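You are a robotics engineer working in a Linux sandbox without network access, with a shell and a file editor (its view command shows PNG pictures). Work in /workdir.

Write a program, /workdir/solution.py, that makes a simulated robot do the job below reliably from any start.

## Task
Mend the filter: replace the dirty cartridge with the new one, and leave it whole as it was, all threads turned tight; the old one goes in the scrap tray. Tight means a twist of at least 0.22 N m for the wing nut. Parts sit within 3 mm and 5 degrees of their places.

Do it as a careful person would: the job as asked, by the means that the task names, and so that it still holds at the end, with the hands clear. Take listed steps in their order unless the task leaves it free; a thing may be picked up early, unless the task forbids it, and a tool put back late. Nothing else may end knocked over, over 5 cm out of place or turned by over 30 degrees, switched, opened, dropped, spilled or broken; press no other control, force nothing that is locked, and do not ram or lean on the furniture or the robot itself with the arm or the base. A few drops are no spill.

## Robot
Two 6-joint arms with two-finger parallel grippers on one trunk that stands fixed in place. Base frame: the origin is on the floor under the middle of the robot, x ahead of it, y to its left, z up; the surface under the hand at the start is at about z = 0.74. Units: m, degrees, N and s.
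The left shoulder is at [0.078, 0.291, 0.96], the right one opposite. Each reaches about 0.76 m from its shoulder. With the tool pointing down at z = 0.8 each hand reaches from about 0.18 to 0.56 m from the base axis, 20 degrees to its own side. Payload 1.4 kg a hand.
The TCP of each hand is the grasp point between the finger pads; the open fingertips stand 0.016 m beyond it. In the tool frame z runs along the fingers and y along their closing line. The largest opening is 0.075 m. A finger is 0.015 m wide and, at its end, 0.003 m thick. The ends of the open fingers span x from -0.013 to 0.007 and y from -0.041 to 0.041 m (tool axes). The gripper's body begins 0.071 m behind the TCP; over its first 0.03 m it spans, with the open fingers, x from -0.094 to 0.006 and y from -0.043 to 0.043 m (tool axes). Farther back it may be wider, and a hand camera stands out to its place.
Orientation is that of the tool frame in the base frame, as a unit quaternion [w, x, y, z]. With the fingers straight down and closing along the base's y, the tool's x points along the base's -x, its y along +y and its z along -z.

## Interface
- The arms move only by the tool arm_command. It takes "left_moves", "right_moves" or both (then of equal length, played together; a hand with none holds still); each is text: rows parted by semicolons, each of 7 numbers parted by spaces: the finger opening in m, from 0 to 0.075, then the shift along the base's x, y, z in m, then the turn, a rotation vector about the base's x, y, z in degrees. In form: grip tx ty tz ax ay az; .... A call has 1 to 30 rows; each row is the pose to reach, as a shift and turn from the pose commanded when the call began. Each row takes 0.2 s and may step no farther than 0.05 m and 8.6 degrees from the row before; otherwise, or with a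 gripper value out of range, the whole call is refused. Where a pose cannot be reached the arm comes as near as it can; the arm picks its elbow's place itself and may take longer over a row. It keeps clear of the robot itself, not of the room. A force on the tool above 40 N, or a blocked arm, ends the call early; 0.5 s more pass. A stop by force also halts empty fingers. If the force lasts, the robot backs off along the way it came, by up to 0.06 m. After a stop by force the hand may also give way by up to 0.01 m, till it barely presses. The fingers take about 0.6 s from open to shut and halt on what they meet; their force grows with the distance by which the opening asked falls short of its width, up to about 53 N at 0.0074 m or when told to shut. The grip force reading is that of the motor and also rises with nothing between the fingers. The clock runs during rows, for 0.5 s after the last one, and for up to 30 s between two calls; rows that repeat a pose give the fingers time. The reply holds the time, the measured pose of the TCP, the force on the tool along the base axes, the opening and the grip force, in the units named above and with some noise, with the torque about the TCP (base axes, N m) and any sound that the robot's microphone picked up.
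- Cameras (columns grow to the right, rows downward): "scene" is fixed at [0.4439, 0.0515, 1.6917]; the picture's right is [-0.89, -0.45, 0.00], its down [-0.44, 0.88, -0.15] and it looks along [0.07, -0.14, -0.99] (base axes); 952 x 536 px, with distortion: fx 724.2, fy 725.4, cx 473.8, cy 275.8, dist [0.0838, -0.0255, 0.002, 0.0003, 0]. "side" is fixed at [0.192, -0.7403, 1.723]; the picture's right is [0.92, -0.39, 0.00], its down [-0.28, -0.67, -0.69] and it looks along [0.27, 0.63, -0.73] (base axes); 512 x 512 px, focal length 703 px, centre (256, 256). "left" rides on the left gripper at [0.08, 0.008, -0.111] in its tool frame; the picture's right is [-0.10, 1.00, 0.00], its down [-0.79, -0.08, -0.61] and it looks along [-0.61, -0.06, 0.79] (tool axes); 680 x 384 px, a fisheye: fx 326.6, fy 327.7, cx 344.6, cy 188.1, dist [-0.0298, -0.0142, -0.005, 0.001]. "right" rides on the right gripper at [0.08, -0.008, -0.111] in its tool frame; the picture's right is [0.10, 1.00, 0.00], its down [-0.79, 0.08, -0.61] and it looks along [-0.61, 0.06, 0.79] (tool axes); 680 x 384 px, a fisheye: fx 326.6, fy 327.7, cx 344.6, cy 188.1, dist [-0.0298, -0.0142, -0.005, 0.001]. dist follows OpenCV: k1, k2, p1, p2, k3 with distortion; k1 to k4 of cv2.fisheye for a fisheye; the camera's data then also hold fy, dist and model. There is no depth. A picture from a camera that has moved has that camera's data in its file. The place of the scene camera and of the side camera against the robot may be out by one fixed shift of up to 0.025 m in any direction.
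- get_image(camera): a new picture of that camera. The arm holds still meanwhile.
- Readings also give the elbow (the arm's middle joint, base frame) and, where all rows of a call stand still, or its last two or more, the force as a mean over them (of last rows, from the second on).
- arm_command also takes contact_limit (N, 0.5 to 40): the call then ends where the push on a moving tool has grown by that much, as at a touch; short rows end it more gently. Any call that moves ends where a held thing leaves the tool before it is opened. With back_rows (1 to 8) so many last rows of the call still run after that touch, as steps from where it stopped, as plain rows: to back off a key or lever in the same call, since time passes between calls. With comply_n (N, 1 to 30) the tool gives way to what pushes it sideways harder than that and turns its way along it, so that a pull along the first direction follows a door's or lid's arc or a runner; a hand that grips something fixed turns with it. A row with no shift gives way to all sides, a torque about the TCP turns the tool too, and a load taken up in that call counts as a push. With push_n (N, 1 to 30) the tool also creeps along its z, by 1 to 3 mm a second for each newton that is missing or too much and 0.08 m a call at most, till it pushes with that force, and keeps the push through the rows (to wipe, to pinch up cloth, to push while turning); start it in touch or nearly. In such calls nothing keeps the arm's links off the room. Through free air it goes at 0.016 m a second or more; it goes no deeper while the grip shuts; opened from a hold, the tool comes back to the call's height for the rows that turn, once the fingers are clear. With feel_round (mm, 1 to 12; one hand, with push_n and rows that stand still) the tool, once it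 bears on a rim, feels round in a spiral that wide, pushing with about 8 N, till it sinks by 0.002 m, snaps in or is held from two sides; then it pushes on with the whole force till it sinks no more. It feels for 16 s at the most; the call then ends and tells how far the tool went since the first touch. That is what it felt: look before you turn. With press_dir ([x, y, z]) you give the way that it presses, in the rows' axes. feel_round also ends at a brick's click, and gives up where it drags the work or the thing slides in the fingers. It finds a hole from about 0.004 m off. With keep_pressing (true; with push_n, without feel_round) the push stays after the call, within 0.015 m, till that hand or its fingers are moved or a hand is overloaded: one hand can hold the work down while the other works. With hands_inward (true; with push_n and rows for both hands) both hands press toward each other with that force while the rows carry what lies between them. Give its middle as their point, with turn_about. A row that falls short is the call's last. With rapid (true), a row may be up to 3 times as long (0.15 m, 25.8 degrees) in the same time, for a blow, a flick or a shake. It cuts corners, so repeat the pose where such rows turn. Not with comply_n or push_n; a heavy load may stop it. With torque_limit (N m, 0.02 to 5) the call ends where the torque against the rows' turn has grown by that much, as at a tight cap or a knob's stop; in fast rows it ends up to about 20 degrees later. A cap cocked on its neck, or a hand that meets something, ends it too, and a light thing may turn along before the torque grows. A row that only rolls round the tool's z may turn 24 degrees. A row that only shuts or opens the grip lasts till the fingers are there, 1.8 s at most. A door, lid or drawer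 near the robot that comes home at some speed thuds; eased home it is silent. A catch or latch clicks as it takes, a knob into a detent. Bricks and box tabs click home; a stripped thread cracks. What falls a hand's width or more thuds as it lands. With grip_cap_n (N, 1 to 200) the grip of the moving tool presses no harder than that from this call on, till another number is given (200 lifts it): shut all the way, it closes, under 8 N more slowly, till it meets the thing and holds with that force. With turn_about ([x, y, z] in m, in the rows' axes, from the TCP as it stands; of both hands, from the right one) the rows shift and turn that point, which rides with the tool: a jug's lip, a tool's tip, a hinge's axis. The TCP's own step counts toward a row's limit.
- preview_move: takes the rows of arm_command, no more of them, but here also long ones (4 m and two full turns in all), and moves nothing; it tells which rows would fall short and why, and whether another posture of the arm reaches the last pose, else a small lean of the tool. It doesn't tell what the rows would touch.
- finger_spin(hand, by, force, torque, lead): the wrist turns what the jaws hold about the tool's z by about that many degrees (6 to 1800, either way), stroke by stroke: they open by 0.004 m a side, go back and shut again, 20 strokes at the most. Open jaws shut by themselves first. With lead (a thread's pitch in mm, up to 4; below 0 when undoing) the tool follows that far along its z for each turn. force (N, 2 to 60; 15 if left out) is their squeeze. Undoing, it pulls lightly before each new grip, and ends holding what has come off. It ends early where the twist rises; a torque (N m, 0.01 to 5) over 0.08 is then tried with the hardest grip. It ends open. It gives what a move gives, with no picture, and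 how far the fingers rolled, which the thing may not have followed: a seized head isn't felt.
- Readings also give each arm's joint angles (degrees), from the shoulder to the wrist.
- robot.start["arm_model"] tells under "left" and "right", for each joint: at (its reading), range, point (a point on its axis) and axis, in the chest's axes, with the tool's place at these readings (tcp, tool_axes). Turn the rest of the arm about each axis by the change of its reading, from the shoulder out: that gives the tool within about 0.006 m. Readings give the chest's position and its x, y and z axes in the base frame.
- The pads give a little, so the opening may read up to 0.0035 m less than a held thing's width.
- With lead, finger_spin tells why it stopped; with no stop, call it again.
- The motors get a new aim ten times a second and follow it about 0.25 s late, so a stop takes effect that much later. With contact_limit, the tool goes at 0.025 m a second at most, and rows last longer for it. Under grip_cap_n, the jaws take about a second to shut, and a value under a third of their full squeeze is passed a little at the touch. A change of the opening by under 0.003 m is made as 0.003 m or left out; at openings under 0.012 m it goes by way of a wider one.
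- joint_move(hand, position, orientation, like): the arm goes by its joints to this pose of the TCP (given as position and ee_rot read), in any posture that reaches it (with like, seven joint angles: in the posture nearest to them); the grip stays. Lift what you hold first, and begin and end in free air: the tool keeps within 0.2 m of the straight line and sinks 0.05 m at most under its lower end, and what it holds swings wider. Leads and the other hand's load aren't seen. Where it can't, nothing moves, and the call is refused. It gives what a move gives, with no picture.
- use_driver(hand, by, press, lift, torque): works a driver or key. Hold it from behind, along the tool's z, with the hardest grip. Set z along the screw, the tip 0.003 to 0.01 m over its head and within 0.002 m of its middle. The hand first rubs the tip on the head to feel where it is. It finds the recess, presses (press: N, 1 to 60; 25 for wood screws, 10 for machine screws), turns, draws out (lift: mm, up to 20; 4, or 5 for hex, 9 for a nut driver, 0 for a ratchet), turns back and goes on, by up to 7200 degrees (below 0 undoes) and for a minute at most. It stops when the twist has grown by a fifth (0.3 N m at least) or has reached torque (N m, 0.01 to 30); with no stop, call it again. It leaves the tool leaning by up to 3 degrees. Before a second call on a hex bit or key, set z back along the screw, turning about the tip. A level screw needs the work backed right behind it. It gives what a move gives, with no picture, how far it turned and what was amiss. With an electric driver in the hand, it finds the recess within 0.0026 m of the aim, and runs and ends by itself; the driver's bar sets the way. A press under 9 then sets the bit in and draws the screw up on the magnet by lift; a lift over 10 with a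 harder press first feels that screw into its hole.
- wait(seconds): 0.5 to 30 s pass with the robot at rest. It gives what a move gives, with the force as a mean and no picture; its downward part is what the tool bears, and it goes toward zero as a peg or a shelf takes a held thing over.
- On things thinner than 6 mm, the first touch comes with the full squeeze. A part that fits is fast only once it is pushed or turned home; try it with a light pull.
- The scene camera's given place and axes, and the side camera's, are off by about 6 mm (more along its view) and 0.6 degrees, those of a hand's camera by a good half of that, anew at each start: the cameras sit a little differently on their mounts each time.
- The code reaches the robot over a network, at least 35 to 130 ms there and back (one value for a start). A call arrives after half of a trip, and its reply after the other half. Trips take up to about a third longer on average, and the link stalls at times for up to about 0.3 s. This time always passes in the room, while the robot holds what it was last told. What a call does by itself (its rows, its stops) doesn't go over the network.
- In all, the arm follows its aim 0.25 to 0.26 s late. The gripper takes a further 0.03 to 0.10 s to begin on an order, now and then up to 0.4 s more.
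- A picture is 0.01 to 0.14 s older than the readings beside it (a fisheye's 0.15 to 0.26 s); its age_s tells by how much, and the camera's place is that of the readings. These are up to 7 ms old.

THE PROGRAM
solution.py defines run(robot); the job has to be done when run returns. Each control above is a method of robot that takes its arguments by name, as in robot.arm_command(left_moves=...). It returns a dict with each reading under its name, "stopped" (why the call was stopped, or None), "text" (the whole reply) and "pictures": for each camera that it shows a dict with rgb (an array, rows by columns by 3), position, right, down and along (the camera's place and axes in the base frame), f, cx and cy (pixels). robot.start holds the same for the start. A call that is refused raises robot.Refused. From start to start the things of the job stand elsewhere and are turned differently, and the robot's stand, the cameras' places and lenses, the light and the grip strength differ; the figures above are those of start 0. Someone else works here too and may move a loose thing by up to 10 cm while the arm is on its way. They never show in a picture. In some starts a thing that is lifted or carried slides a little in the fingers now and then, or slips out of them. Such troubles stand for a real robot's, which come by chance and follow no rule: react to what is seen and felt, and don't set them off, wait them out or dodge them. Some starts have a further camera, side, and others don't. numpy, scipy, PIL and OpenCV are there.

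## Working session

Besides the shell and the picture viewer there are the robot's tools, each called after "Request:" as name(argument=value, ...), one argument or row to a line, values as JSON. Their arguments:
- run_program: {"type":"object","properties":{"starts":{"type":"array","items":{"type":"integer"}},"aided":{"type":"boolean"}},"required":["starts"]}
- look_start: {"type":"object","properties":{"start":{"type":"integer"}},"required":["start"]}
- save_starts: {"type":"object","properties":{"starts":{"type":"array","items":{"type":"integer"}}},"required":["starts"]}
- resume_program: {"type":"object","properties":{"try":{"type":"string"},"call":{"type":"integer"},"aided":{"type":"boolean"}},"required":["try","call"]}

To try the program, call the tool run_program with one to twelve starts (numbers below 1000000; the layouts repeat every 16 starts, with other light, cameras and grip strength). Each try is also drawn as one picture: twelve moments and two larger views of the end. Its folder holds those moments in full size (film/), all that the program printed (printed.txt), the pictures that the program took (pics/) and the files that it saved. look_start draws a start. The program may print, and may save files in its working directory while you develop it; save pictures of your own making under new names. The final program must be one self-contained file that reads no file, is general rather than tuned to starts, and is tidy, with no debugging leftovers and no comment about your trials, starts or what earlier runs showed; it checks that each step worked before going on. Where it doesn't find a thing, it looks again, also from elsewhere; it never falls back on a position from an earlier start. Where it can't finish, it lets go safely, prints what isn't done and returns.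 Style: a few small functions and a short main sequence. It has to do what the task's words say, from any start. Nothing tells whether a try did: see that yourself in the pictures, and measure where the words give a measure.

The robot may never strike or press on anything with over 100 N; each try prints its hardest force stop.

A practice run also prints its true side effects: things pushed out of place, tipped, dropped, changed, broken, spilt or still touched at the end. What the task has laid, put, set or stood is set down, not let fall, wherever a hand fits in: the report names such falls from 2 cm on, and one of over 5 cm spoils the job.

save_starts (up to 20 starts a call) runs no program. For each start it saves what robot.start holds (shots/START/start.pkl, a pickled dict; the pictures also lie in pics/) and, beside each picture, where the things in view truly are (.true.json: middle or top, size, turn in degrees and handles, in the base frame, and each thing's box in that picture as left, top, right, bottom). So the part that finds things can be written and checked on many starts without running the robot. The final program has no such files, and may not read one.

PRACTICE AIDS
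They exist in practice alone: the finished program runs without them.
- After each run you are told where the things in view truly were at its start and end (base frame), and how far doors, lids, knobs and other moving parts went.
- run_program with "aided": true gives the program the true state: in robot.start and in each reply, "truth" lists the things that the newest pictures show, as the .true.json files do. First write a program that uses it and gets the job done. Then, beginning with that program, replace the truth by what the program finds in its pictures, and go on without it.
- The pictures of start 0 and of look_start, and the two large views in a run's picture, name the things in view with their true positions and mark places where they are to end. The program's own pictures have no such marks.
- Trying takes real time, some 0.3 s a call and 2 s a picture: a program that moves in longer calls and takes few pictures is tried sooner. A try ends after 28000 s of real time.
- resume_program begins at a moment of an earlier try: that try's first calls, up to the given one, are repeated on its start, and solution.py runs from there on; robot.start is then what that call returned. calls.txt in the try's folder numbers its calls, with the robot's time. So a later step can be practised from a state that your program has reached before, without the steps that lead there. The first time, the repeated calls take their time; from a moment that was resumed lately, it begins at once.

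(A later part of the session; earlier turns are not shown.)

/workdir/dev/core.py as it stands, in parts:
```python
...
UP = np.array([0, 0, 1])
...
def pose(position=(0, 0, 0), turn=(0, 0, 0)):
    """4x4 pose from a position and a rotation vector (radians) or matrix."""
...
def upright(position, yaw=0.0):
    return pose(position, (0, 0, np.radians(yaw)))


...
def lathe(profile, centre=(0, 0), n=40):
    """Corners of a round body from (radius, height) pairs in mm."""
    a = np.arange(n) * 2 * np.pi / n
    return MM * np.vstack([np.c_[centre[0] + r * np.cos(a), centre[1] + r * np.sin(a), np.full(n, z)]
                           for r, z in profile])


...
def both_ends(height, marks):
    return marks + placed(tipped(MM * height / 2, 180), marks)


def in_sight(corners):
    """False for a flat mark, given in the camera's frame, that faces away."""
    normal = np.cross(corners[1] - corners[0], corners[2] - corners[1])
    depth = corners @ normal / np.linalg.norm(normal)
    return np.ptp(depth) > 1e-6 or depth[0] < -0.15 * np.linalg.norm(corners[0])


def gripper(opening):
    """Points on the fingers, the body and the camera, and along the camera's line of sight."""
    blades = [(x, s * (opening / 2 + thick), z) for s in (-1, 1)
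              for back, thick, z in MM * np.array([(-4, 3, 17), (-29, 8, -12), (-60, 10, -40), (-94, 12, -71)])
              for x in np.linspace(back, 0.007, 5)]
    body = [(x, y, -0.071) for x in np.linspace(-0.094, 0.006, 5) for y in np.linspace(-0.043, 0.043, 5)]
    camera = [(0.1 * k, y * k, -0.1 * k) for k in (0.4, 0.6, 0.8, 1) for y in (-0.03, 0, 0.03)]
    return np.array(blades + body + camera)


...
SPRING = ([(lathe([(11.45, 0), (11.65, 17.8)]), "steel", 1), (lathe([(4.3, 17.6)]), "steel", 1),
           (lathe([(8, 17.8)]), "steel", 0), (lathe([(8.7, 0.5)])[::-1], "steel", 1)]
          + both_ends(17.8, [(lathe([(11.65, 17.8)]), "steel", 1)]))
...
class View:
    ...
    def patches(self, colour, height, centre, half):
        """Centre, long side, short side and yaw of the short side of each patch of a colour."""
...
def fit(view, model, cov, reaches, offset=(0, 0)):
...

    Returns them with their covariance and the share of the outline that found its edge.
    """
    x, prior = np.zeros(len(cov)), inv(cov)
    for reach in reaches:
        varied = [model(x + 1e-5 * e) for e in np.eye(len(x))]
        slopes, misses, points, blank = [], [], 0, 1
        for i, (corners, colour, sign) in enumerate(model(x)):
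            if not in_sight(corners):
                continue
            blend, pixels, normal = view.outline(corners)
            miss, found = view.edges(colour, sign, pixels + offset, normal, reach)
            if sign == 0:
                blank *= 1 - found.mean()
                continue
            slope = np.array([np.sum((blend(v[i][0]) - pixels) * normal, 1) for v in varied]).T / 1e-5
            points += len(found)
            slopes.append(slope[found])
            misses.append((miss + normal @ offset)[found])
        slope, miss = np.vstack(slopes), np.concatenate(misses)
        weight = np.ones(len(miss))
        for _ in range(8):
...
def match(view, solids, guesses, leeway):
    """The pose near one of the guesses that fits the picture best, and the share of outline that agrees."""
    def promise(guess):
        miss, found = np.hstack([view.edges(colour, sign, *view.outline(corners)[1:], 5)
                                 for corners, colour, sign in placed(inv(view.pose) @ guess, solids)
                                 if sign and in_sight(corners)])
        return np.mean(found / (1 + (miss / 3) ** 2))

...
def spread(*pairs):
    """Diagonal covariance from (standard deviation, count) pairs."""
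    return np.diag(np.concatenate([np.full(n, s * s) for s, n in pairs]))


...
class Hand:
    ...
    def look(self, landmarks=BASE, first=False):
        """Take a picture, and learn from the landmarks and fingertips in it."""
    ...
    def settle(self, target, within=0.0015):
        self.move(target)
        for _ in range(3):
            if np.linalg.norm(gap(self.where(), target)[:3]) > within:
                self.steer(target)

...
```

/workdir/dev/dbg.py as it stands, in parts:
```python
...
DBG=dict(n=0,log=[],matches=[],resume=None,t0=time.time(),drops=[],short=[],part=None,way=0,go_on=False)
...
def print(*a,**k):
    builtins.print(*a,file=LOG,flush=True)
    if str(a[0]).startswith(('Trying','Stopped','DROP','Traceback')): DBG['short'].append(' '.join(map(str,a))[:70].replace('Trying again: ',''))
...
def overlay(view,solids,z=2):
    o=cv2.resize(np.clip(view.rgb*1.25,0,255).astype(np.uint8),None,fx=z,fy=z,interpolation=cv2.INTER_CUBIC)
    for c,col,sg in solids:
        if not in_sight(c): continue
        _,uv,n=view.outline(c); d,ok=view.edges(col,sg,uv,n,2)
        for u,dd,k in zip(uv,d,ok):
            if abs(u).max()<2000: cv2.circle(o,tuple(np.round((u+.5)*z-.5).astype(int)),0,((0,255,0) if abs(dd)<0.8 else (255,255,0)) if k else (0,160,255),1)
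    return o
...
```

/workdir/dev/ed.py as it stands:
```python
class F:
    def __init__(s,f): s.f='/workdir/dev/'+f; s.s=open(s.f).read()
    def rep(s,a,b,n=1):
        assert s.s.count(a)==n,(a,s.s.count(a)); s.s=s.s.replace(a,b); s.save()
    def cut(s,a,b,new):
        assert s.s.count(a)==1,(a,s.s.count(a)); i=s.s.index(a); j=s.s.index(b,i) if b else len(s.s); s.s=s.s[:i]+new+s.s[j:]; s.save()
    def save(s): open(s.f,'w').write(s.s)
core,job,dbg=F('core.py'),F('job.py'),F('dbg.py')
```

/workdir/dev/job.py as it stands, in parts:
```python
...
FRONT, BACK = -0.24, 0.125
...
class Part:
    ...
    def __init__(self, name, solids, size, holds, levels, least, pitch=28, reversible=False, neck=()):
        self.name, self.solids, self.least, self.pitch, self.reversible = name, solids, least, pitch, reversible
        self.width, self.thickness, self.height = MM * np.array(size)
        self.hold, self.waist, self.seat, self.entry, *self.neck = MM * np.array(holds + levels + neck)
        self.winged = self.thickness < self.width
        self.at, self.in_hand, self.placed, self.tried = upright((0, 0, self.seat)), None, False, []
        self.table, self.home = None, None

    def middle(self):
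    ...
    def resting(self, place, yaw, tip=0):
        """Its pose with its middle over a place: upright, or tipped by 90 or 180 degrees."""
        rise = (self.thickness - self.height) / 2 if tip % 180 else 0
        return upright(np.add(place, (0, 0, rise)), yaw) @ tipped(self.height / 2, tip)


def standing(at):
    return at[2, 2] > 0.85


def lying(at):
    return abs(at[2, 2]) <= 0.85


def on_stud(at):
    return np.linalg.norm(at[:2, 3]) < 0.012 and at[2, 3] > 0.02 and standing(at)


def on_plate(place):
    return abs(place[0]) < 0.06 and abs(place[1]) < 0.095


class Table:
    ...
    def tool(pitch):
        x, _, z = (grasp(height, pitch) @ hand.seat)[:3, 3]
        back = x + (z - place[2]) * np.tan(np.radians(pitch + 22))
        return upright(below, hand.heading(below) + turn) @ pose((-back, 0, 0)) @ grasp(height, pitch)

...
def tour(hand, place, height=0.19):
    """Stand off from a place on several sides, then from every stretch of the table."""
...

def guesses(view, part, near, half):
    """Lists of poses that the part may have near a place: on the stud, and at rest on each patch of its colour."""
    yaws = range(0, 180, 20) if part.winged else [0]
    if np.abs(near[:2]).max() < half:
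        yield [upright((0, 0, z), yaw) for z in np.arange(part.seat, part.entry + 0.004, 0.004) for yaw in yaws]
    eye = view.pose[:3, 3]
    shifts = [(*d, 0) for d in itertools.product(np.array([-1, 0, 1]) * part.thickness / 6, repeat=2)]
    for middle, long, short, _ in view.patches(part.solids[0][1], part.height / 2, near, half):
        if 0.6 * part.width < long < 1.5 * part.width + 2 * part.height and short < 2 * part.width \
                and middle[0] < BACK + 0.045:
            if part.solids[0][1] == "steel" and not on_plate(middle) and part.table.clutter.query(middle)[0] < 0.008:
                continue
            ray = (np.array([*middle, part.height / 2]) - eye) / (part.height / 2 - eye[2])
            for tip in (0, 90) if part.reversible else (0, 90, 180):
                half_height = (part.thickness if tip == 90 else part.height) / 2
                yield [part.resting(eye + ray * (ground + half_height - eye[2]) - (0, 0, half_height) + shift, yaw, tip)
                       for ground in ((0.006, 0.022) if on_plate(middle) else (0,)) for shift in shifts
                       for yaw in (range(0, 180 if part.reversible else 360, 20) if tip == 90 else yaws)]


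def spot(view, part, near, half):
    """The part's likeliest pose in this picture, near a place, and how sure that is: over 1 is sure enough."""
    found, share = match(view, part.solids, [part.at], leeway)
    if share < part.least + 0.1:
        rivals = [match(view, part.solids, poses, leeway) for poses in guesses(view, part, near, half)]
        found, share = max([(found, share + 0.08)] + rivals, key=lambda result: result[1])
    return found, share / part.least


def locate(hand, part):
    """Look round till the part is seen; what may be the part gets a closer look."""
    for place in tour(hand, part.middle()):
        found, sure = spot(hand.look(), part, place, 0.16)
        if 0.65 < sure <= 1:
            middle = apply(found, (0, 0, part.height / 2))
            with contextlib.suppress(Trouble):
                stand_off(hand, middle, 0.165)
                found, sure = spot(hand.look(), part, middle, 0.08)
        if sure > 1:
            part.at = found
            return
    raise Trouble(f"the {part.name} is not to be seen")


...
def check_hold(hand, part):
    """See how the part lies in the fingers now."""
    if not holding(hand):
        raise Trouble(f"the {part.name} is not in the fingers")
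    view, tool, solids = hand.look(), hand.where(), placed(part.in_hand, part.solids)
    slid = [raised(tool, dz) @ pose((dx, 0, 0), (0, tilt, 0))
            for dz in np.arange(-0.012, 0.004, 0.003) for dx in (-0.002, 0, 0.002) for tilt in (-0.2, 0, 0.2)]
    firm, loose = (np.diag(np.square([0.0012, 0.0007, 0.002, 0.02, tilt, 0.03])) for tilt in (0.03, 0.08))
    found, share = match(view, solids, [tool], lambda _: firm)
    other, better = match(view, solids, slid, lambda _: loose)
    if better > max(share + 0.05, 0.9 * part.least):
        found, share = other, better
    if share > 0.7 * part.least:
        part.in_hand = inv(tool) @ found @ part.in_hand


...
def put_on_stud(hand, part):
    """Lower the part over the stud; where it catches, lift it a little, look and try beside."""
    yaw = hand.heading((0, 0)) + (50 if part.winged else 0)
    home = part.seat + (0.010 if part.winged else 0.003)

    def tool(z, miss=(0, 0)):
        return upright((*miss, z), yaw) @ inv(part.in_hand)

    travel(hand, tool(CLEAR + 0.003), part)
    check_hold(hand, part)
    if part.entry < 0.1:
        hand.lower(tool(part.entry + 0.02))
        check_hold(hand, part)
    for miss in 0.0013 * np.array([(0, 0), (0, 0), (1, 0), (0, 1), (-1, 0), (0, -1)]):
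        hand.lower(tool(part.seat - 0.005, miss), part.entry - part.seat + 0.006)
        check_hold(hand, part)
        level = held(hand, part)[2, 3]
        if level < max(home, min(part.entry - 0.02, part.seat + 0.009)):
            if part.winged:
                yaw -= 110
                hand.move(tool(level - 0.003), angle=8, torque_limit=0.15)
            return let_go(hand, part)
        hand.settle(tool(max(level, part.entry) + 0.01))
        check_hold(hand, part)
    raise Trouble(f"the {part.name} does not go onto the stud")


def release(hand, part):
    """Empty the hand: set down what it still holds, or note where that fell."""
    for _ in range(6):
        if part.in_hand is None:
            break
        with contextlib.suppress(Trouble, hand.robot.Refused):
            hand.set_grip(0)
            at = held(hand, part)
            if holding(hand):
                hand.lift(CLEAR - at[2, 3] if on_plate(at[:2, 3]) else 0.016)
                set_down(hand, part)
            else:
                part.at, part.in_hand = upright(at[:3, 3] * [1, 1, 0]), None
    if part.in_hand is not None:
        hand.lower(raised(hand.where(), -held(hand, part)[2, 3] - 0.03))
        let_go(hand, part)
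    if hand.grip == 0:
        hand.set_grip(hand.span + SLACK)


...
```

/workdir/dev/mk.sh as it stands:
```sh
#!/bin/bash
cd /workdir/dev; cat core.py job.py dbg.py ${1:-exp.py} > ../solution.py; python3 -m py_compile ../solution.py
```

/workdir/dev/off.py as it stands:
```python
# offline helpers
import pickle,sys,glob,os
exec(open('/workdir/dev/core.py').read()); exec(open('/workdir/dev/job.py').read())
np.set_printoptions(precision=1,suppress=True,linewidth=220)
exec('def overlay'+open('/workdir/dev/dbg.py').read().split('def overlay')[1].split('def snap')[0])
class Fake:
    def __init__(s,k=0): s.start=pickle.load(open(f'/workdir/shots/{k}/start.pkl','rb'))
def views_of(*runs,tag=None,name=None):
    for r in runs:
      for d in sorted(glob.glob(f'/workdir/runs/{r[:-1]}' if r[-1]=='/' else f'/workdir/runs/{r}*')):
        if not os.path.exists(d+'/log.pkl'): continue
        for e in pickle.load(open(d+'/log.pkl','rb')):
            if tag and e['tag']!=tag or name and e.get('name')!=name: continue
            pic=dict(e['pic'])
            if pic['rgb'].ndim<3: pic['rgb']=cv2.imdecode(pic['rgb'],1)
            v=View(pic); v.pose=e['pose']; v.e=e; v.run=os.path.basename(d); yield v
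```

```bash
cd /workdir/dev; python3 - <<'E'
exec(open('/workdir/dev/ed.py').read())
core.cut('def in_sight(corners):','def gripper(','''def in_sight(corners, sign):
    """False for a flat mark, given in the camera's frame, that faces away, or that is blank and seen aslant."""
    normal = np.cross(corners[1] - corners[0], corners[2] - corners[1])
    depth = corners @ normal / np.linalg.norm(normal)
    return np.ptp(depth) > 1e-6 or depth[0] < -(0.15 if sign else 0.6) * np.linalg.norm(corners[0])


''')
core.rep('if not in_sight(corners):','if not in_sight(corners, sign):')
core.rep('if sign and in_sight(corners)])','if sign and in_sight(corners, sign)])')
dbg.rep('if not in_sight(c): continue','if not in_sight(c,sg): continue')
E
cat > /tmp/e4.py <<'E'
exec(open('/workdir/dev/off.py').read())
np.set_printoptions(precision=2)
Vs=[v for v in views_of('018',name='spring') if v.e['truth']['filter spring']['tilt']<3 and v.e['seen']['filter spring']>=v.e['n']-1 and 'start31' not in v.run]
print(len(Vs),Vs[0].e['truth']['filter spring'])
def model(r0,r1,h,z0=0):
    return ([(lathe([(r0, z0), (r1, h)]), "steel", 1), (lathe([(4.3, h-.2)]), "steel", 1),
           (lathe([(8, h)]), "steel", 0), (lathe([(8.7, 0.5)])[::-1], "steel", 1)]
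          + both_ends(h, [(lathe([(r1, h)]), "steel", 1)]))
for par in eval(sys.argv[1]):
    res={'hold':[],'spot':[]}
    for v in Vs[::2]:
        t=v.e['truth']; o=np.array(t['scrap']['top'])*0+[0.5,0.1 if 'start35' in v.run else 0.05,0.74]
        at=upright(np.array(t['filter spring']['centre'])-o-[0,0,0.009])
        f,s=match(v,model(*par),[at],lambda _:spread((0.003,3),(0.01,3)))
        ray=at[:3,3]+[0,0,.009]-v.pose[:3,3]; ray/=np.linalg.norm(ray); side=np.cross(ray,UP); side/=np.linalg.norm(side)
        d=(f[:3,3]-at[:3,3])*1000
        res[v.e['tag']].append([d@ray,d@side,d@np.cross(side,ray),s])
    print(par,*[(k,np.median(r,0),np.std(r,0)) for k,r in res.items()])
E
(python3 /tmp/e4.py "[(11.45,11.65,17.8),(11.7,11.9,17.8),(11.9,12.1,17.8)]" > /tmp/o1.txt & python3 /tmp/e4.py "[(11.45,11.65,18.2),(11.7,11.9,18.2),(11.45,11.9,18)]" > /tmp/o2.txt; wait); cat /tmp/o1.txt /tmp/o2.txt
```

```text
183 {'name': 'filter spring', 'centre': [0.5, 0.05, 0.823], 'size': [0.024, 0.024, 0.018], 'yaw': -90.0, 'tilt': 0, 'foot_top_z': [0.814, 0.832]}
(11.45, 11.65, 17.8) ('hold', array([-0.89, -0.15, -0.09,  0.56]), array([0.98, 0.48, 0.38, 0.06])) ('spot', array([-0.37,  0.05, -0.03,  0.53]), array([1.27, 0.34, 0.56, 0.12]))
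(11.7, 11.9, 17.8) ('hold', array([ 0.48, -0.14, -0.02,  0.54]), array([1.26, 0.46, 0.38, 0.06])) ('spot', array([ 0.39,  0.06, -0.13,  0.52]), array([0.94, 0.38, 0.55, 0.12]))
(11.9, 12.1, 17.8) ('hold', array([ 1.54, -0.09,  0.03,  0.52]), array([1.43, 0.46, 0.39, 0.06])) ('spot', array([ 1.34,  0.08, -0.19,  0.5 ]), array([0.85, 0.41, 0.55, 0.11]))bash:  5381 Killed                     python3 /tmp/e4.py "[(11.45,11.65,18.2),(11.7,11.9,18.2),(11.45,11.9,18)]" > /tmp/o2.txt
```

```bash
cd /workdir/dev; grep -n "in_sight" core.py dbg.py; grep -n "11\.[0-9]" core.py; free -m | head -2; cd ../runs; for s in 28 29 30 32 33 34 35 36 37 38 39; do echo -n "$s: "; for st in 8 9 10 11; do echo -n "$(sed -n "/STEP $st /,/STEP $((st+1)) /p" 018_start$s/log.txt | grep -c ' hold ') "; done; echo; done; sed -n '/STEP 9/,/STEP 10/p' 018_start29/log.txt | cut -c1-170
```

```text
core.py:103:def in_sight(corners, sign):
core.py:274:            if not in_sight(corners, sign):
core.py:300:                                 if sign and in_sight(corners, sign)])
dbg.py:15:        if not in_sight(c,sg): continue
128:        + [(lathe([(8.3, 6.2), (8.3, 7.4), (6.1, 11.6)], (a * 39, b * 72), 16), "blue", -1)
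137:SPRING = ([(lathe([(11.45, 0), (11.65, 17.8)]), "steel", 1), (lathe([(4.3, 17.6)]), "steel", 1),
139:          + both_ends(17.8, [(lathe([(11.65, 17.8)]), "steel", 1)]))
               total        used        free      shared  buff/cache   available
Mem:            3984         251        3817          13          80        3733
28: 4 3 4 3 
29: 4 5 4 3 
30: 5 7 4 3 
32: 4 11 4 3 
33: 4 3 4 5 
34: 4 5 4 3 
35: 4 3 4 3 
36: 4 25 4 7 
37: 4 9 8 3 
38: 4 3 4 3 
39: 4 3 4 5 
STEP 9 fit the spring call 602 t 462
  [606] spot spring [-107.3  -44.4    2.1] yaw -85 tilt 0.8 share [0.75] marks 0.56 true [-106.0, -45.0, 9.0, -154.0, 0] err [-1.3  0.7  2.1] 
  [606] chose [(0, 2)] at [-110.5  -41.5   22.6] y-h 0 pitch 38 roll 0 room 9
  [610] spot spring [-109.2  -43.4    1.5] yaw -83 tilt 0.8 share [0.54] marks 0.46 true [-106.0, -45.0, 9.0, -154.0, 0] err [-3.2  1.7  1.5] 
  [626] hold spring [-111.5  -40.9   15.8] yaw -42 tilt 10.8 share [0.46, 0.35] marks 0.39 true [-108.0, -44.0, 22.0, -154.0, 0] err [-2.3  2.   2.6] moved [ 0.8  0.  -1.
     via [[-114, -39, 72], [-58, -18, 72], [-58, -18, 164], [-6, 3, 164], [-6, 3, 164]] dz [-5.5  1.2 -4.1  1.6  0.8]
  [632] hold spring [  1.2  -1.9 143.1] yaw -30 tilt 10.9 share [0.54, 0.44] marks 0.00 true [-1.0, -3.0, 152.0, -142.0, 10] err [ 0.7  1.9 -0. ] moved [ -0.3  -0.5   4. 
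  [644] hold spring [  0.3  -1.6 126. ] yaw -30 tilt 0.0 share [0.54, 0.53] marks 0.08 true [1.0, -2.0, 135.0, -142.0, 1] err [-0.7  0.4  0. ] moved [-0.5  0.   0.7  0.1 
  [649] hold spring [  0.2  -0.2 138. ] yaw -30 tilt 0.2 share [0.56, 0.55] marks 0.07 true [0.0, -0.0, 148.0, -142.0, 0] err [ 0.2 -0.2 -1. ] moved [ 0.  -0.1 -0.   0.1 
  [675] hold spring [-6.2  3.5 68.2] yaw -30 tilt 15.6 share [0.45, 0.38] marks 0.25 true [1.0, -0.0, 83.0, -142.0, 1] err [-5.1  2.4 -6.1] moved [ 9.4 -0.3  0.5  0.1 15.
  [680] let go spring at [-5.6  3.2 68.9] tilt 15.5
  [684] spot spring [ 0.3  0.2 74.8] yaw -2 tilt 0.5 share [0.52, 0.36, 0.34, 0.27] marks 0.50 true [0.0, -0.0, 83.0, -142.0, 0] err [0.3 0.3 0.8] 
STEP 10 fit the cover call 684 t 517
```

```bash
cd /workdir/dev; python3 - <<'E'
exec(open('/workdir/dev/ed.py').read())
core.rep('(11.45, 0), (11.65, 17.8)','(11.6, 0), (11.8, 17.8)')
core.rep('[(11.65, 17.8)]','[(11.8, 17.8)]')
job.rep('''        self.winged = self.thickness < self.width
        self.at, self.in_hand, self.placed, self.tried = upright((0, 0, self.seat)), None, False, []
        self.table, self.home = None, None
''','''        self.winged, self.colour = self.thickness < self.width, solids[0][1]
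        self.at, self.in_hand, self.tried = upright((0, 0, self.seat)), None, []
        self.placed, self.astray = False, False
        self.table, self.home = None, None
''')
job.cut('def guesses(','def spot(view','''def guesses(view, part, near, half):
    """Lists of poses that the part may have near a place: on the stud, and at rest on each patch of its colour.

    Bare steel is easily mistaken, so it is sought the way it last stood, unless it has gone astray.
    """
    steel, eye = part.colour == "steel", view.pose[:3, 3]
    yaws, tips = range(0, 180, 20) if part.winged else [0], (0, 90) if part.reversible else (0, 90, 180)
    if steel and not part.astray:
        tips = [] if on_stud(part.at) else [90 if lying(part.at) else 0 if standing(part.at) else 180]
    if len(tips) != 1 and np.abs(near[:2]).max() < half:
        yield [upright((0, 0, z), yaw) for z in np.arange(part.seat, part.entry + 0.004, 0.004) for yaw in yaws]
    shifts = [(*d, 0) for d in itertools.product(np.array([-1, 0, 1]) * part.thickness / 6, repeat=2)]
    for middle, long, short, _ in view.patches(part.colour, part.height / 2, near, half):
        sized = 0.6 * part.width < long < 1.5 * part.width + 2 * part.height and short < 2 * part.width
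        known = steel and not on_plate(middle) and part.table.clutter.query(middle)[0] < 0.008
        ray = (np.array([*middle, part.height / 2]) - eye) / (part.height / 2 - eye[2])
        for tip in tips if sized and not known and middle[0] < BACK + 0.045 else ():
            half_height = (part.thickness if tip == 90 else part.height) / 2
            yield [part.resting(eye + ray * (ground + half_height - eye[2]) - (0, 0, half_height) + shift, yaw, tip)
                   for ground in ((0.006, 0.022) if on_plate(middle) else (0,)) for shift in shifts
                   for yaw in (range(0, 180 if part.reversible else 360, 20) if tip == 90 else yaws)]


''')
job.rep('''    for place in tour(hand, part.middle()):
        found, sure = spot(hand.look(), part, place, 0.16)
''','''    for i, place in enumerate(tour(hand, part.middle())):
        part.astray |= i > 2
        found, sure = spot(hand.look(), part, place, 0.16)
''')
job.rep('''            part.at = found
            return
''','''            part.at, part.astray = found, False
            return
''')
job.rep("part.at, part.in_hand = upright(at[:3, 3] * [1, 1, 0]), None","part.at, part.in_hand, part.astray = upright(at[:3, 3] * [1, 1, 0]), None, True")
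job.rep("better > max(share + 0.05, 0.9 * part.least)","better > max(1.2 * share, 0.9 * part.least)")
job.rep("hand.settle(tool(max(level, part.entry) + 0.01))","hand.settle(tool(level + 0.01))")
E
cat > /tmp/e5.py <<'E'
exec(open('/workdir/dev/off.py').read())
np.set_printoptions(precision=2)
r={}
for v in views_of('018',name='spring',tag='spot'):
    t=v.e['truth']['filter spring']
    if t['tilt']>3 or 'start31' in v.run and v.e['n']>615: continue
    o=np.array([0.5,0.1 if 'start35' in v.run else 0.05,0.74])
    at=upright(np.array(t['centre'])-o-[0,0,0.009])
    f,s=match(v,SPRING,[at@pose((0.001,0.001,0))],leeway)
    r.setdefault((on_stud(at),round(v.pose[2,3],1)),[]).append([s,*(f[:3,3]-at[:3,3])*1000])
for k,x in r.items(): x=np.array(x); print(k,len(x),np.percentile(x[:,0],[0,10,50]),x[:,1:].mean(0),x[:,1:].std(0))
E
python3 /tmp/e5.py
```

```text
(np.True_, np.float64(0.3)) 28 [0.21 0.35 0.42] [ 0.35  0.25 -0.02] [0.47 0.28 0.37]
(np.True_, np.float64(0.2)) 13 [0.29 0.37 0.47] [-0.2   0.16 -0.22] [0.29 0.19 0.26]
(np.False_, np.float64(0.3)) 25 [0.52 0.55 0.66] [-0.11  0.07 -0.01] [0.31 0.4  0.02]
(np.False_, np.float64(0.1)) 14 [0.34 0.52 0.6 ] [-0.49  0.3   0.04] [0.81 0.51 0.08]
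(np.True_, np.float64(0.1)) 1 [0.51 0.51 0.51] [ 0.53  1.06 -2.98] [0. 0. 0.]
```

```bash
cat > /tmp/e6.py <<'E'
exec(open('/workdir/dev/off.py').read())
np.set_printoptions(precision=2)
r={}
NB=[s for s in SPRING if s[2]]
for v in views_of('018',tag='spot'):
    if v.e['name'] not in('spring','new cartridge','dirty cartridge') or v.e['at'] is None and v.e['name']!='spring': continue
    t=v.e['truth'].get('filter spring'); 
    o=np.array([0.5,0.1 if 'start35' in v.run else 0.05,0.74])
    if v.e['name']=='spring':
        if np.linalg.norm((np.array(t['centre'])-o)[:2])>0.005: continue
    elif not on_stud(v.e['at']): continue
    at=upright((0.0005,0.0005,0.075))
    r.setdefault((v.e['name'],bool(v.pose[2,3]>0.25)),[]).append([match(v,S,[at],leeway)[1] for S in (SPRING,NB)])
for k,x in r.items(): x=np.array(x); print(k,len(x),np.percentile(x,[0,10,50,90,100],axis=0).T.tolist().__repr__() and np.percentile(x,[0,10,50,90,100],axis=0).T)
E
python3 /tmp/e6.py
```

```text
('spring', True) 28 [[0.22 0.35 0.41 0.49 0.52]
 [0.41 0.47 0.51 0.57 0.65]]
('spring', False) 14 [[0.32 0.36 0.46 0.53 0.55]
 [0.36 0.45 0.57 0.62 0.62]]
('dirty cartridge', True) 12 [[0.15 0.16 0.17 0.21 0.23]
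 [0.2  0.21 0.24 0.29 0.32]]
('dirty cartridge', False) 12 [[0.17 0.18 0.25 0.32 0.34]
 [0.17 0.18 0.25 0.32 0.34]]
('new cartridge', True) 12 [[0.15 0.16 0.19 0.24 0.31]
 [0.29 0.3  0.32 0.34 0.41]]
```

```bash
cd /workdir/dev; python3 - <<'E'
exec(open('/workdir/dev/ed.py').read())
core.rep('blank *= 1 - found.mean()','blank *= 1 - found.mean() / 2')
E
cat > exp.py <<'E'
def _setup():
    rng=DBG['rng']; ds=[]
    for name,step in [('cover',5),('dirty cartridge',7),('new cartridge',8),('cover',10)]:
        if rng.random()<0.7:
            w=rng.uniform(0.03,0.40) if step!=7 else rng.uniform(0.05,0.40)
            ds.append((name,step,lambda way,at,w=w: way>w and at[2,3]>0.008 and not (np.linalg.norm(at[:2,3])<0.006 and at[2,3]<0.12)))
    DBG['drops']=ds; print('drops',[d[:2] for d in ds])
DBG['setup']=_setup
E
./mk.sh; cat > /tmp/sum.sh <<'E'
#!/bin/bash
for d in /workdir/runs/$1_start*; do echo "== $(basename $d) $(grep ^END $d/log.txt)"; grep -E "^(DROP|Trying|Stopped|Traceback)|REFUSED|out of reach|force" $d/log.txt | cut -c1-${2:-110} | uniq -c | sed 's/Trying again: //; s/; the commanded pose.*//; s/^ *//' | head -${3:-14}; done
E
chmod +x /tmp/sum.sh
```

```text
(no output)
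```

Request:
run_program(
  starts=[40,41,42,43,44,45,46,47,48,49,50,51],
  aided=true,
)

```text
start 40: the program ran to its end; ended at 1642 s after 1150 calls; force stops 0; side effects: none; picture: runs/019_start40/film.png
truly, at the start (base frame, m): new cartridge middle [0.53, 0.274, 0.762], turned -89.0 degrees; finned filter cover middle [0.5, 0.05, 0.81], turned -90.0 degrees; wing nut middle [0.5, 0.05, 0.861], turned -90.0 degrees; scrap top [0.55, -0.18, 0.744], turned -90.0 degrees; front sprocket middle [0.28, 0.17, 0.748], turned -78.0 degrees; smallest silver gear middle [0.34, 0.29, 0.749], turned -94.0 degrees; scrap tray middle [0.55, -0.18, 0.756], turned -90.0 degrees
truly, at the end (base frame, m): new cartridge middle [0.5, 0.05, 0.792], turned -119.0 degrees; finned filter cover middle [0.5, 0.05, 0.81], turned -85.0 degrees; wing nut middle [0.5, 0.05, 0.861], turned 88.0 degrees; dirty cartridge middle [0.554, -0.178, 0.766], turned -113.0 degrees; scrap top [0.55, -0.18, 0.744], turned -90.0 degrees; smallest silver gear middle [0.34, 0.29, 0.749], turned -94.0 degrees; front sprocket middle [0.28, 0.17, 0.748], turned -78.0 degrees; scrap tray middle [0.55, -0.18, 0.756], turned -90.0 degrees
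2 notes; last: ['the held thing left the tool.'] END 1150 t 1125

start 41: the program ran to its end; ended at 904 s after 536 calls; force stops 0; side effects: none; picture: runs/019_start41/film.png
truly, at the start (base frame, m): new cartridge middle [0.554, 0.199, 0.762], turned -117.0 degrees; finned filter cover middle [0.5, 0.05, 0.81], turned -90.0 degrees; wing nut middle [0.5, 0.05, 0.861], turned -90.0 degrees; scrap top [0.55, -0.18, 0.744], turned -90.0 degrees; front sprocket middle [0.28, 0.17, 0.748], turned -78.0 degrees; smallest silver gear middle [0.34, 0.29, 0.749], turned -94.0 degrees; scrap tray middle [0.55, -0.18, 0.756], turned -90.0 degrees
truly, at the end (base frame, m): new cartridge middle [0.554, 0.199, 0.762], turned -117.0 degrees; filter spring middle [0.5, 0.05, 0.823], turned -90.0 degrees; finned filter cover middle [0.325, -0.007, 0.779], turned -69.0 degrees; wing nut middle [0.386, 0.08, 0.75], turned -125.0 degrees; dirty cartridge middle [0.5, 0.05, 0.792], turned -90.0 degrees; scrap top [0.55, -0.18, 0.744], turned -90.0 degrees; smallest silver gear middle [0.34, 0.29, 0.749], turned -94.0 degrees; front sprocket middle [0.28, 0.17, 0.748], turned -78.0 degrees; scrap tray middle [0.55, -0.18, 0.756], turned -90.0 degrees
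23 notes; last: ['Stopped: the cover did not get to its place. Not done: take off the co'] END 536 t 894

start 42: the program ran to its end; ended at 1653 s after 1168 calls; force stops 0; side effects: none; picture: runs/019_start42/film.png
truly, at the start (base frame, m): new cartridge middle [0.521, 0.294, 0.762], turned -125.0 degrees; finned filter cover middle [0.5, 0.05, 0.81], turned -90.0 degrees; wing nut middle [0.5, 0.05, 0.861], turned -90.0 degrees; scrap top [0.55, -0.18, 0.744], turned -90.0 degrees; scrap tray middle [0.55, -0.18, 0.756], turned -90.0 degrees; front sprocket middle [0.28, 0.17, 0.748], turned -78.0 degrees; smallest silver gear middle [0.34, 0.29, 0.749], turned -94.0 degrees
truly, at the end (base frame, m): new cartridge middle [0.5, 0.05, 0.792], turned 99.0 degrees; finned filter cover middle [0.5, 0.05, 0.81], turned -112.0 degrees; wing nut middle [0.5, 0.05, 0.861], turned -88.0 degrees; dirty cartridge middle [0.551, -0.181, 0.768], turned 149.0 degrees; scrap top [0.55, -0.18, 0.744], turned -90.0 degrees; smallest silver gear middle [0.34, 0.29, 0.749], turned -94.0 degrees; front sprocket middle [0.28, 0.17, 0.748], turned -78.0 degrees; scrap tray middle [0.55, -0.18, 0.756], turned -90.0 degrees
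7 notes; last: ['the held thing left the tool.'] END 1168 t 1183

start 43: the program ran to its end; ended at 1498 s after 1065 calls; force stops 0; side effects: of scrap was pushed out of place; picture: runs/019_start43/film.png
truly, at the start (base frame, m): new cartridge middle [0.564, 0.205, 0.762], turned -88.0 degrees; finned filter cover middle [0.5, 0.05, 0.81], turned -90.0 degrees; wing nut middle [0.5, 0.05, 0.861], turned -90.0 degrees; scrap top [0.55, -0.18, 0.744], turned -90.0 degrees; front sprocket middle [0.28, 0.17, 0.748], turned -78.0 degrees; smallest silver gear middle [0.34, 0.29, 0.749], turned -94.0 degrees; scrap tray middle [0.55, -0.18, 0.756], turned -90.0 degrees
truly, at the end (base frame, m): new cartridge middle [0.564, 0.205, 0.762], turned -88.0 degrees; filter spring middle [0.395, 0.005, 0.749], turned -103.0 degrees; finned filter cover middle [0.311, -0.032, 0.78], turned -114.0 degrees; wing nut middle [0.386, 0.08, 0.75], turned -125.0 degrees; dirty cartridge middle [0.506, -0.325, 0.762], turned -105.0 degrees; scrap top [0.524, -0.424, 0.744], turned -93.0 degrees; smallest silver gear middle [0.34, 0.29, 0.749], turned -94.0 degrees; front sprocket middle [0.28, 0.17, 0.748], turned -78.0 degrees; scrap tray middle [0.524, -0.424, 0.756], turned -93.0 degrees
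20 notes; last: ['Stopped: the dirty cartridge did not get to its place. Not done: put t'] END 1065 t 1183

start 44: the program ran to its end; ended at 2117 s after 1555 calls; force stops 0; side effects: none; picture: runs/019_start44/film.png
truly, at the start (base frame, m): new cartridge middle [0.507, 0.231, 0.762], turned -53.0 degrees; finned filter cover middle [0.5, 0.05, 0.81], turned -90.0 degrees; wing nut middle [0.5, 0.05, 0.861], turned -90.0 degrees; scrap top [0.55, -0.18, 0.744], turned -90.0 degrees; front sprocket middle [0.28, 0.17, 0.748], turned -78.0 degrees; smallest silver gear middle [0.34, 0.29, 0.749], turned -94.0 degrees; scrap tray middle [0.55, -0.18, 0.756], turned -90.0 degrees
truly, at the end (base frame, m): new cartridge middle [0.5, 0.05, 0.792], turned 89.0 degrees; finned filter cover middle [0.5, 0.05, 0.81], turned -37.0 degrees; wing nut middle [0.5, 0.05, 0.861], turned 90.0 degrees; dirty cartridge middle [0.548, -0.176, 0.766], turned -174.0 degrees; scrap top [0.55, -0.18, 0.744], turned -90.0 degrees; smallest silver gear middle [0.34, 0.29, 0.749], turned -94.0 degrees; front sprocket middle [0.28, 0.17, 0.748], turned -78.0 degrees; scrap tray middle [0.55, -0.18, 0.756], turned -90.0 degrees
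11 notes; last: ['the left hand fell short.'] END 1555 t 1434

start 45: the program ran to its end; ended at 1574 s after 1051 calls; force stops 0; side effects: none; picture: runs/019_start45/film.png
truly, at the start (base frame, m): new cartridge middle [0.492, 0.25, 0.762], turned -61.0 degrees; finned filter cover middle [0.5, 0.05, 0.81], turned -90.0 degrees; wing nut middle [0.5, 0.05, 0.861], turned -90.0 degrees; scrap top [0.55, -0.18, 0.744], turned -90.0 degrees; scrap tray middle [0.55, -0.18, 0.756], turned -90.0 degrees; front sprocket middle [0.28, 0.17, 0.748], turned -78.0 degrees; smallest silver gear middle [0.34, 0.29, 0.749], turned -94.0 degrees
truly, at the end (base frame, m): new cartridge middle [0.5, 0.05, 0.792], turned -85.0 degrees; finned filter cover middle [0.5, 0.05, 0.81], turned -121.0 degrees; wing nut middle [0.5, 0.05, 0.861], turned -92.0 degrees; dirty cartridge middle [0.549, -0.176, 0.766], turned -114.0 degrees; scrap top [0.55, -0.18, 0.744], turned -90.0 degrees; smallest silver gear middle [0.34, 0.29, 0.749], turned -94.0 degrees; front sprocket middle [0.28, 0.17, 0.748], turned -78.0 degrees; scrap tray middle [0.55, -0.18, 0.756], turned -90.0 degrees
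2 notes; last: ['the cover is not in the fingers.'] END 1051 t 1095

start 46: the program ran to its end; ended at 2390 s after 1730 calls; force stops 0; side effects: none; picture: runs/019_start46/film.png
truly, at the start (base frame, m): new cartridge middle [0.525, 0.199, 0.762], turned -98.0 degrees; finned filter cover middle [0.5, 0.05, 0.81], turned -90.0 degrees; wing nut middle [0.5, 0.05, 0.861], turned -90.0 degrees; scrap top [0.55, -0.18, 0.744], turned -90.0 degrees; front sprocket middle [0.28, 0.17, 0.748], turned -78.0 degrees; smallest silver gear middle [0.34, 0.29, 0.749], turned -94.0 degrees; scrap tray middle [0.55, -0.18, 0.756], turned -90.0 degrees
truly, at the end (base frame, m): new cartridge middle [0.5, 0.05, 0.792], turned -111.0 degrees; finned filter cover middle [0.5, 0.05, 0.81], turned 101.0 degrees; wing nut middle [0.5, 0.05, 0.861], turned -90.0 degrees; dirty cartridge middle [0.55, -0.178, 0.766], turned -36.0 degrees; scrap top [0.55, -0.18, 0.744], turned -90.0 degrees; smallest silver gear middle [0.34, 0.29, 0.749], turned -94.0 degrees; front sprocket middle [0.28, 0.17, 0.748], turned -78.0 degrees; scrap tray middle [0.55, -0.18, 0.756], turned -90.0 degrees
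12 notes; last: ['Trying the other hand: the cover did not get to its place.'] END 1730 t 1612

start 47: the program ran to its end; ended at 1846 s after 1316 calls; force stops 0; side effects: none; picture: runs/019_start47/film.png
truly, at the start (base frame, m): new cartridge middle [0.448, 0.283, 0.762], turned -55.0 degrees; finned filter cover middle [0.5, 0.05, 0.81], turned -90.0 degrees; wing nut middle [0.5, 0.05, 0.861], turned -90.0 degrees; scrap top [0.55, -0.18, 0.744], turned -90.0 degrees; scrap tray middle [0.55, -0.18, 0.756], turned -90.0 degrees; front sprocket middle [0.28, 0.17, 0.748], turned -78.0 degrees; smallest silver gear middle [0.34, 0.29, 0.749], turned -94.0 degrees
truly, at the end (base frame, m): new cartridge middle [0.5, 0.05, 0.792], turned 36.0 degrees; finned filter cover middle [0.5, 0.05, 0.81], turned -67.0 degrees; wing nut middle [0.5, 0.05, 0.861], turned -91.0 degrees; dirty cartridge middle [0.554, -0.178, 0.766], turned 147.0 degrees; scrap top [0.55, -0.181, 0.744], turned -90.0 degrees; smallest silver gear middle [0.34, 0.29, 0.749], turned -94.0 degrees; front sprocket middle [0.28, 0.17, 0.748], turned -78.0 degrees; scrap tray middle [0.55, -0.181, 0.756], turned -90.0 degrees
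8 notes; last: ['the held thing left the tool.'] END 1316 t 1295

start 48: the program ran to its end; ended at 1558 s after 1096 calls; force stops 0; side effects: none; picture: runs/019_start48/film.png
truly, at the start (base frame, m): new cartridge middle [0.562, 0.168, 0.762], turned -121.0 degrees; finned filter cover middle [0.5, 0.05, 0.81], turned -90.0 degrees; wing nut middle [0.5, 0.05, 0.861], turned -90.0 degrees; scrap top [0.55, -0.18, 0.744], turned -90.0 degrees; front sprocket middle [0.28, 0.17, 0.748], turned -78.0 degrees; smallest silver gear middle [0.34, 0.29, 0.749], turned -94.0 degrees; scrap tray middle [0.55, -0.18, 0.756], turned -90.0 degrees
truly, at the end (base frame, m): new cartridge middle [0.5, 0.05, 0.792], turned 155.0 degrees; finned filter cover middle [0.5, 0.05, 0.81], turned -136.0 degrees; wing nut middle [0.5, 0.05, 0.861], turned -93.0 degrees; dirty cartridge middle [0.552, -0.178, 0.766], turned -114.0 degrees; scrap top [0.55, -0.18, 0.744], turned -90.0 degrees; smallest silver gear middle [0.34, 0.29, 0.749], turned -94.0 degrees; front sprocket middle [0.28, 0.17, 0.748], turned -78.0 degrees; scrap tray middle [0.55, -0.18, 0.756], turned -90.0 degrees
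4 notes; last: ['the held thing left the tool.'] END 1096 t 1087

start 49: the program ran to its end; ended at 574 s after 354 calls; force stops 0; side effects: none; picture: runs/019_start49/film.png
truly, at the start (base frame, m): new cartridge middle [0.54, 0.221, 0.762], turned -79.0 degrees; finned filter cover middle [0.5, 0.05, 0.81], turned -90.0 degrees; wing nut middle [0.5, 0.05, 0.861], turned -90.0 degrees; scrap top [0.55, -0.18, 0.744], turned -90.0 degrees; front sprocket middle [0.28, 0.17, 0.748], turned -78.0 degrees; smallest silver gear middle [0.34, 0.29, 0.749], turned -94.0 degrees; scrap tray middle [0.55, -0.18, 0.756], turned -90.0 degrees
truly, at the end (base frame, m): new cartridge middle [0.54, 0.221, 0.762], turned -79.0 degrees; filter spring middle [0.5, 0.05, 0.823], turned -91.0 degrees; finned filter cover middle [0.225, -0.077, 0.773], turned 78.0 degrees; wing nut middle [0.387, 0.08, 0.75], turned -126.0 degrees; dirty cartridge middle [0.501, 0.05, 0.792], turned -90.0 degrees; scrap top [0.55, -0.18, 0.744], turned -90.0 degrees; smallest silver gear middle [0.34, 0.29, 0.749], turned -94.0 degrees; front sprocket middle [0.28, 0.17, 0.748], turned -78.0 degrees; scrap tray middle [0.55, -0.18, 0.756], turned -90.0 degrees
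23 notes; last: ['Stopped: the cover did not get to its place. Not done: take off the co'] END 354 t 512

start 50: the program ran to its end; ended at 2941 s after 2245 calls; force stops 0; side effects: of scrap was pushed out of place; picture: runs/019_start50/film.png
truly, at the start (base frame, m): new cartridge middle [0.437, 0.225, 0.762], turned -118.0 degrees; finned filter cover middle [0.5, 0.05, 0.81], turned -90.0 degrees; wing nut middle [0.5, 0.05, 0.861], turned -90.0 degrees; scrap top [0.55, -0.18, 0.744], turned -90.0 degrees; front sprocket middle [0.28, 0.17, 0.748], turned -78.0 degrees; smallest silver gear middle [0.34, 0.29, 0.749], turned -94.0 degrees; scrap tray middle [0.55, -0.18, 0.756], turned -90.0 degrees
truly, at the end (base frame, m): new cartridge middle [0.5, 0.05, 0.792], turned 93.0 degrees; finned filter cover middle [0.5, 0.05, 0.81], turned -166.0 degrees; wing nut middle [0.5, 0.05, 0.861], turned -91.0 degrees; dirty cartridge middle [0.533, -0.311, 0.766], turned -169.0 degrees; scrap top [0.533, -0.311, 0.744], turned -80.0 degrees; smallest silver gear middle [0.34, 0.29, 0.749], turned -94.0 degrees; front sprocket middle [0.28, 0.17, 0.748], turned -78.0 degrees; scrap tray middle [0.533, -0.311, 0.756], turned -80.0 degrees
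19 notes; last: ['the cover does not get down.'] END 2245 t 2073

start 51: the program ran to its end; ended at 1643 s after 1120 calls; force stops 0; side effects: none; picture: runs/019_start51/film.png
truly, at the start (base frame, m): new cartridge middle [0.408, 0.222, 0.762], turned -56.0 degrees; finned filter cover middle [0.5, 0.1, 0.81], turned -90.0 degrees; wing nut middle [0.5, 0.1, 0.861], turned -90.0 degrees; scrap top [0.55, -0.13, 0.744], turned -90.0 degrees; scrap tray middle [0.55, -0.13, 0.756], turned -90.0 degrees; front sprocket middle [0.28, 0.22, 0.748], turned -78.0 degrees; smallest silver gear middle [0.34, 0.34, 0.749], turned -94.0 degrees
truly, at the end (base frame, m): new cartridge middle [0.5, 0.1, 0.792], turned -99.0 degrees; finned filter cover middle [0.5, 0.1, 0.81], turned -161.0 degrees; wing nut middle [0.5, 0.1, 0.861], turned -86.0 degrees; dirty cartridge middle [0.544, -0.14, 0.768], turned 63.0 degrees; scrap top [0.549, -0.13, 0.744], turned -90.0 degrees; smallest silver gear middle [0.34, 0.34, 0.749], turned -94.0 degrees; front sprocket middle [0.28, 0.22, 0.748], turned -78.0 degrees; scrap tray middle [0.549, -0.13, 0.756], turned -90.0 degrees
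6 notes; last: ['the held thing left the tool.'] END 1120 t 1153
```

```bash
/tmp/sum.sh 019 100 12
```

```text
== 019_start40 END 1150 t 1125
1 DROP cover [  0.  -0. 143.]
1 the held thing left the tool.
== 019_start41 END 536 t 894
1 DROP cover [-66. -28.  50.]
1 the held thing left the tool.
9 the cover is no longer where it was.
1 Trying the other hand: the cover did not get to its place.
10 the cover is no longer where it was.
1 Stopped: the cover did not get to its place. Not done: take off the cover; take off the spring; put 
== 019_start42 END 1168 t 1183
1 DROP cover [  4.  -5. 127.]
1 the cover is not in the fingers.
1 DROP dirty cartridge [  34. -159.   52.]
1 the held thing left the tool.
1 the dirty cartridge is no longer where it was.
1 DROP new cartridge [  5.  68. 143.]
1 the held thing left the tool.
== 019_start43 END 1065 t 1183
1 DROP dirty cartridge [  27. -135.   52.]
1 the held thing left the tool.
1 the fingers do not get down beside the dirty cartridge.
1 the dirty cartridge is no longer where it was.
1 the right hand has no room for the dirty cartridge.
1      # 875 arm_command ["right hand out of reach, approached as far as the arm can: row 6 (row 6: th
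1 the scrap tray is not to be seen.
1      # 960 arm_command ["right hand out of reach, approached as far as the arm can: row 6 (row 6: th
1 the scrap tray is not to be seen.
1      # 1043 arm_command ["right hand out of reach, approached as far as the arm can: row 6 (row 6: t
1 the scrap tray is not to be seen.
1 Trying the other hand: the dirty cartridge did not get to its place.
== 019_start44 END 1555 t 1434
1 DROP cover [-68. -24.  93.]
1 the held thing left the tool.
1 DROP dirty cartridge [  3. -21. 145.]
1 the held thing left the tool.
1 stopped in row 3 (right hand): the held thing left the tool
1 stopped in row 6 (left hand): the held thing left the tool
1 DROP new cartridge [  0.  -0. 143.]
1 the held thing left the tool.
1 DROP cover [-195.  -71.   51.]
1 the held thing left the tool.
1      # 1094 arm_command ["left hand out of reach, approached as far as the arm can: row 3 (row 3: th
1 the left hand fell short.
== 019_start45 END 1051 t 1095
1 DROP cover [ 5. -6. 95.]
1 the cover is not in the fingers.
== 019_start46 END 1730 t 1612
1 DROP cover [-66. -28. 142.]
1 the held thing left the tool.
1 DROP dirty cartridge [  1. -27. 123.]
1 the held thing left the tool.
1 the dirty cartridge is no longer where it was.
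1 DROP cover [-109.  -40.   48.]
1 the held thing left the tool.
1      # 938 arm_command ["left hand out of reach, approached as far as the arm can: row 3 (row 3: the
1 the left hand fell short.
1 stopped in row 9 (left hand): the held thing left the tool
1      # 1041 arm_command ["left hand out of reach, approached as far as the arm can: row 3 (row 3: th
1 the left hand fell short.
== 019_start47 END 1316 t 1295
1 DROP cover [-129.  -54.   51.]
1 the held thing left the tool.
1 DROP dirty cartridge [ 11. -64.  92.]
1 the held thing left the tool.
1 DROP new cartridge [-16.  67.  75.]
1 the held thing left the tool.
1 DROP cover [-69. -24.  72.]
1 the held thing left the tool.
== 019_start48 END 1096 t 1087
1 DROP cover [-129.  -53.   50.]
1 the held thing left the tool.
1 DROP new cartridge [41. 88. 47.]
1 the held thing left the tool.
== 019_start49 END 354 t 512
1 DROP cover [-44. -18. 144.]
1 the held thing left the tool.
9 the left hand has no room for the cover.
1 Trying the other hand: the cover did not get to its place.
10 the right hand has no room for the cover.
1 Stopped: the cover did not get to its place. Not done: take off the cover; take off the spring; put 
== 019_start50 END 2245 t 2073
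1 DROP dirty cartridge [  29. -135.   52.]
1 the held thing left the tool.
2 the right hand has no room for the dirty cartridge.
1 the fingers do not get down beside the dirty cartridge.
1 DROP new cartridge [-37.  37. 143.]
1 the held thing left the tool.
1 DROP cover [ -0.   0. 139.]
1 the cover is not in the fingers.
5 the cover is no longer where it was.
1 the fingers do not get down beside the cover.
1 the cover does not get down.
1      # 1684 arm_command ["left hand out of reach, approached as far as the arm can: row 2 (row 2: th
== 019_start51 END 1120 t 1153
1 DROP cover [-67. -27. 142.]
1 the held thing left the tool.
1 DROP dirty cartridge [  40. -182.   51.]
1 the held thing left the tool.
1 DROP new cartridge [-94. 124.  50.]
1 the held thing left the tool.
```

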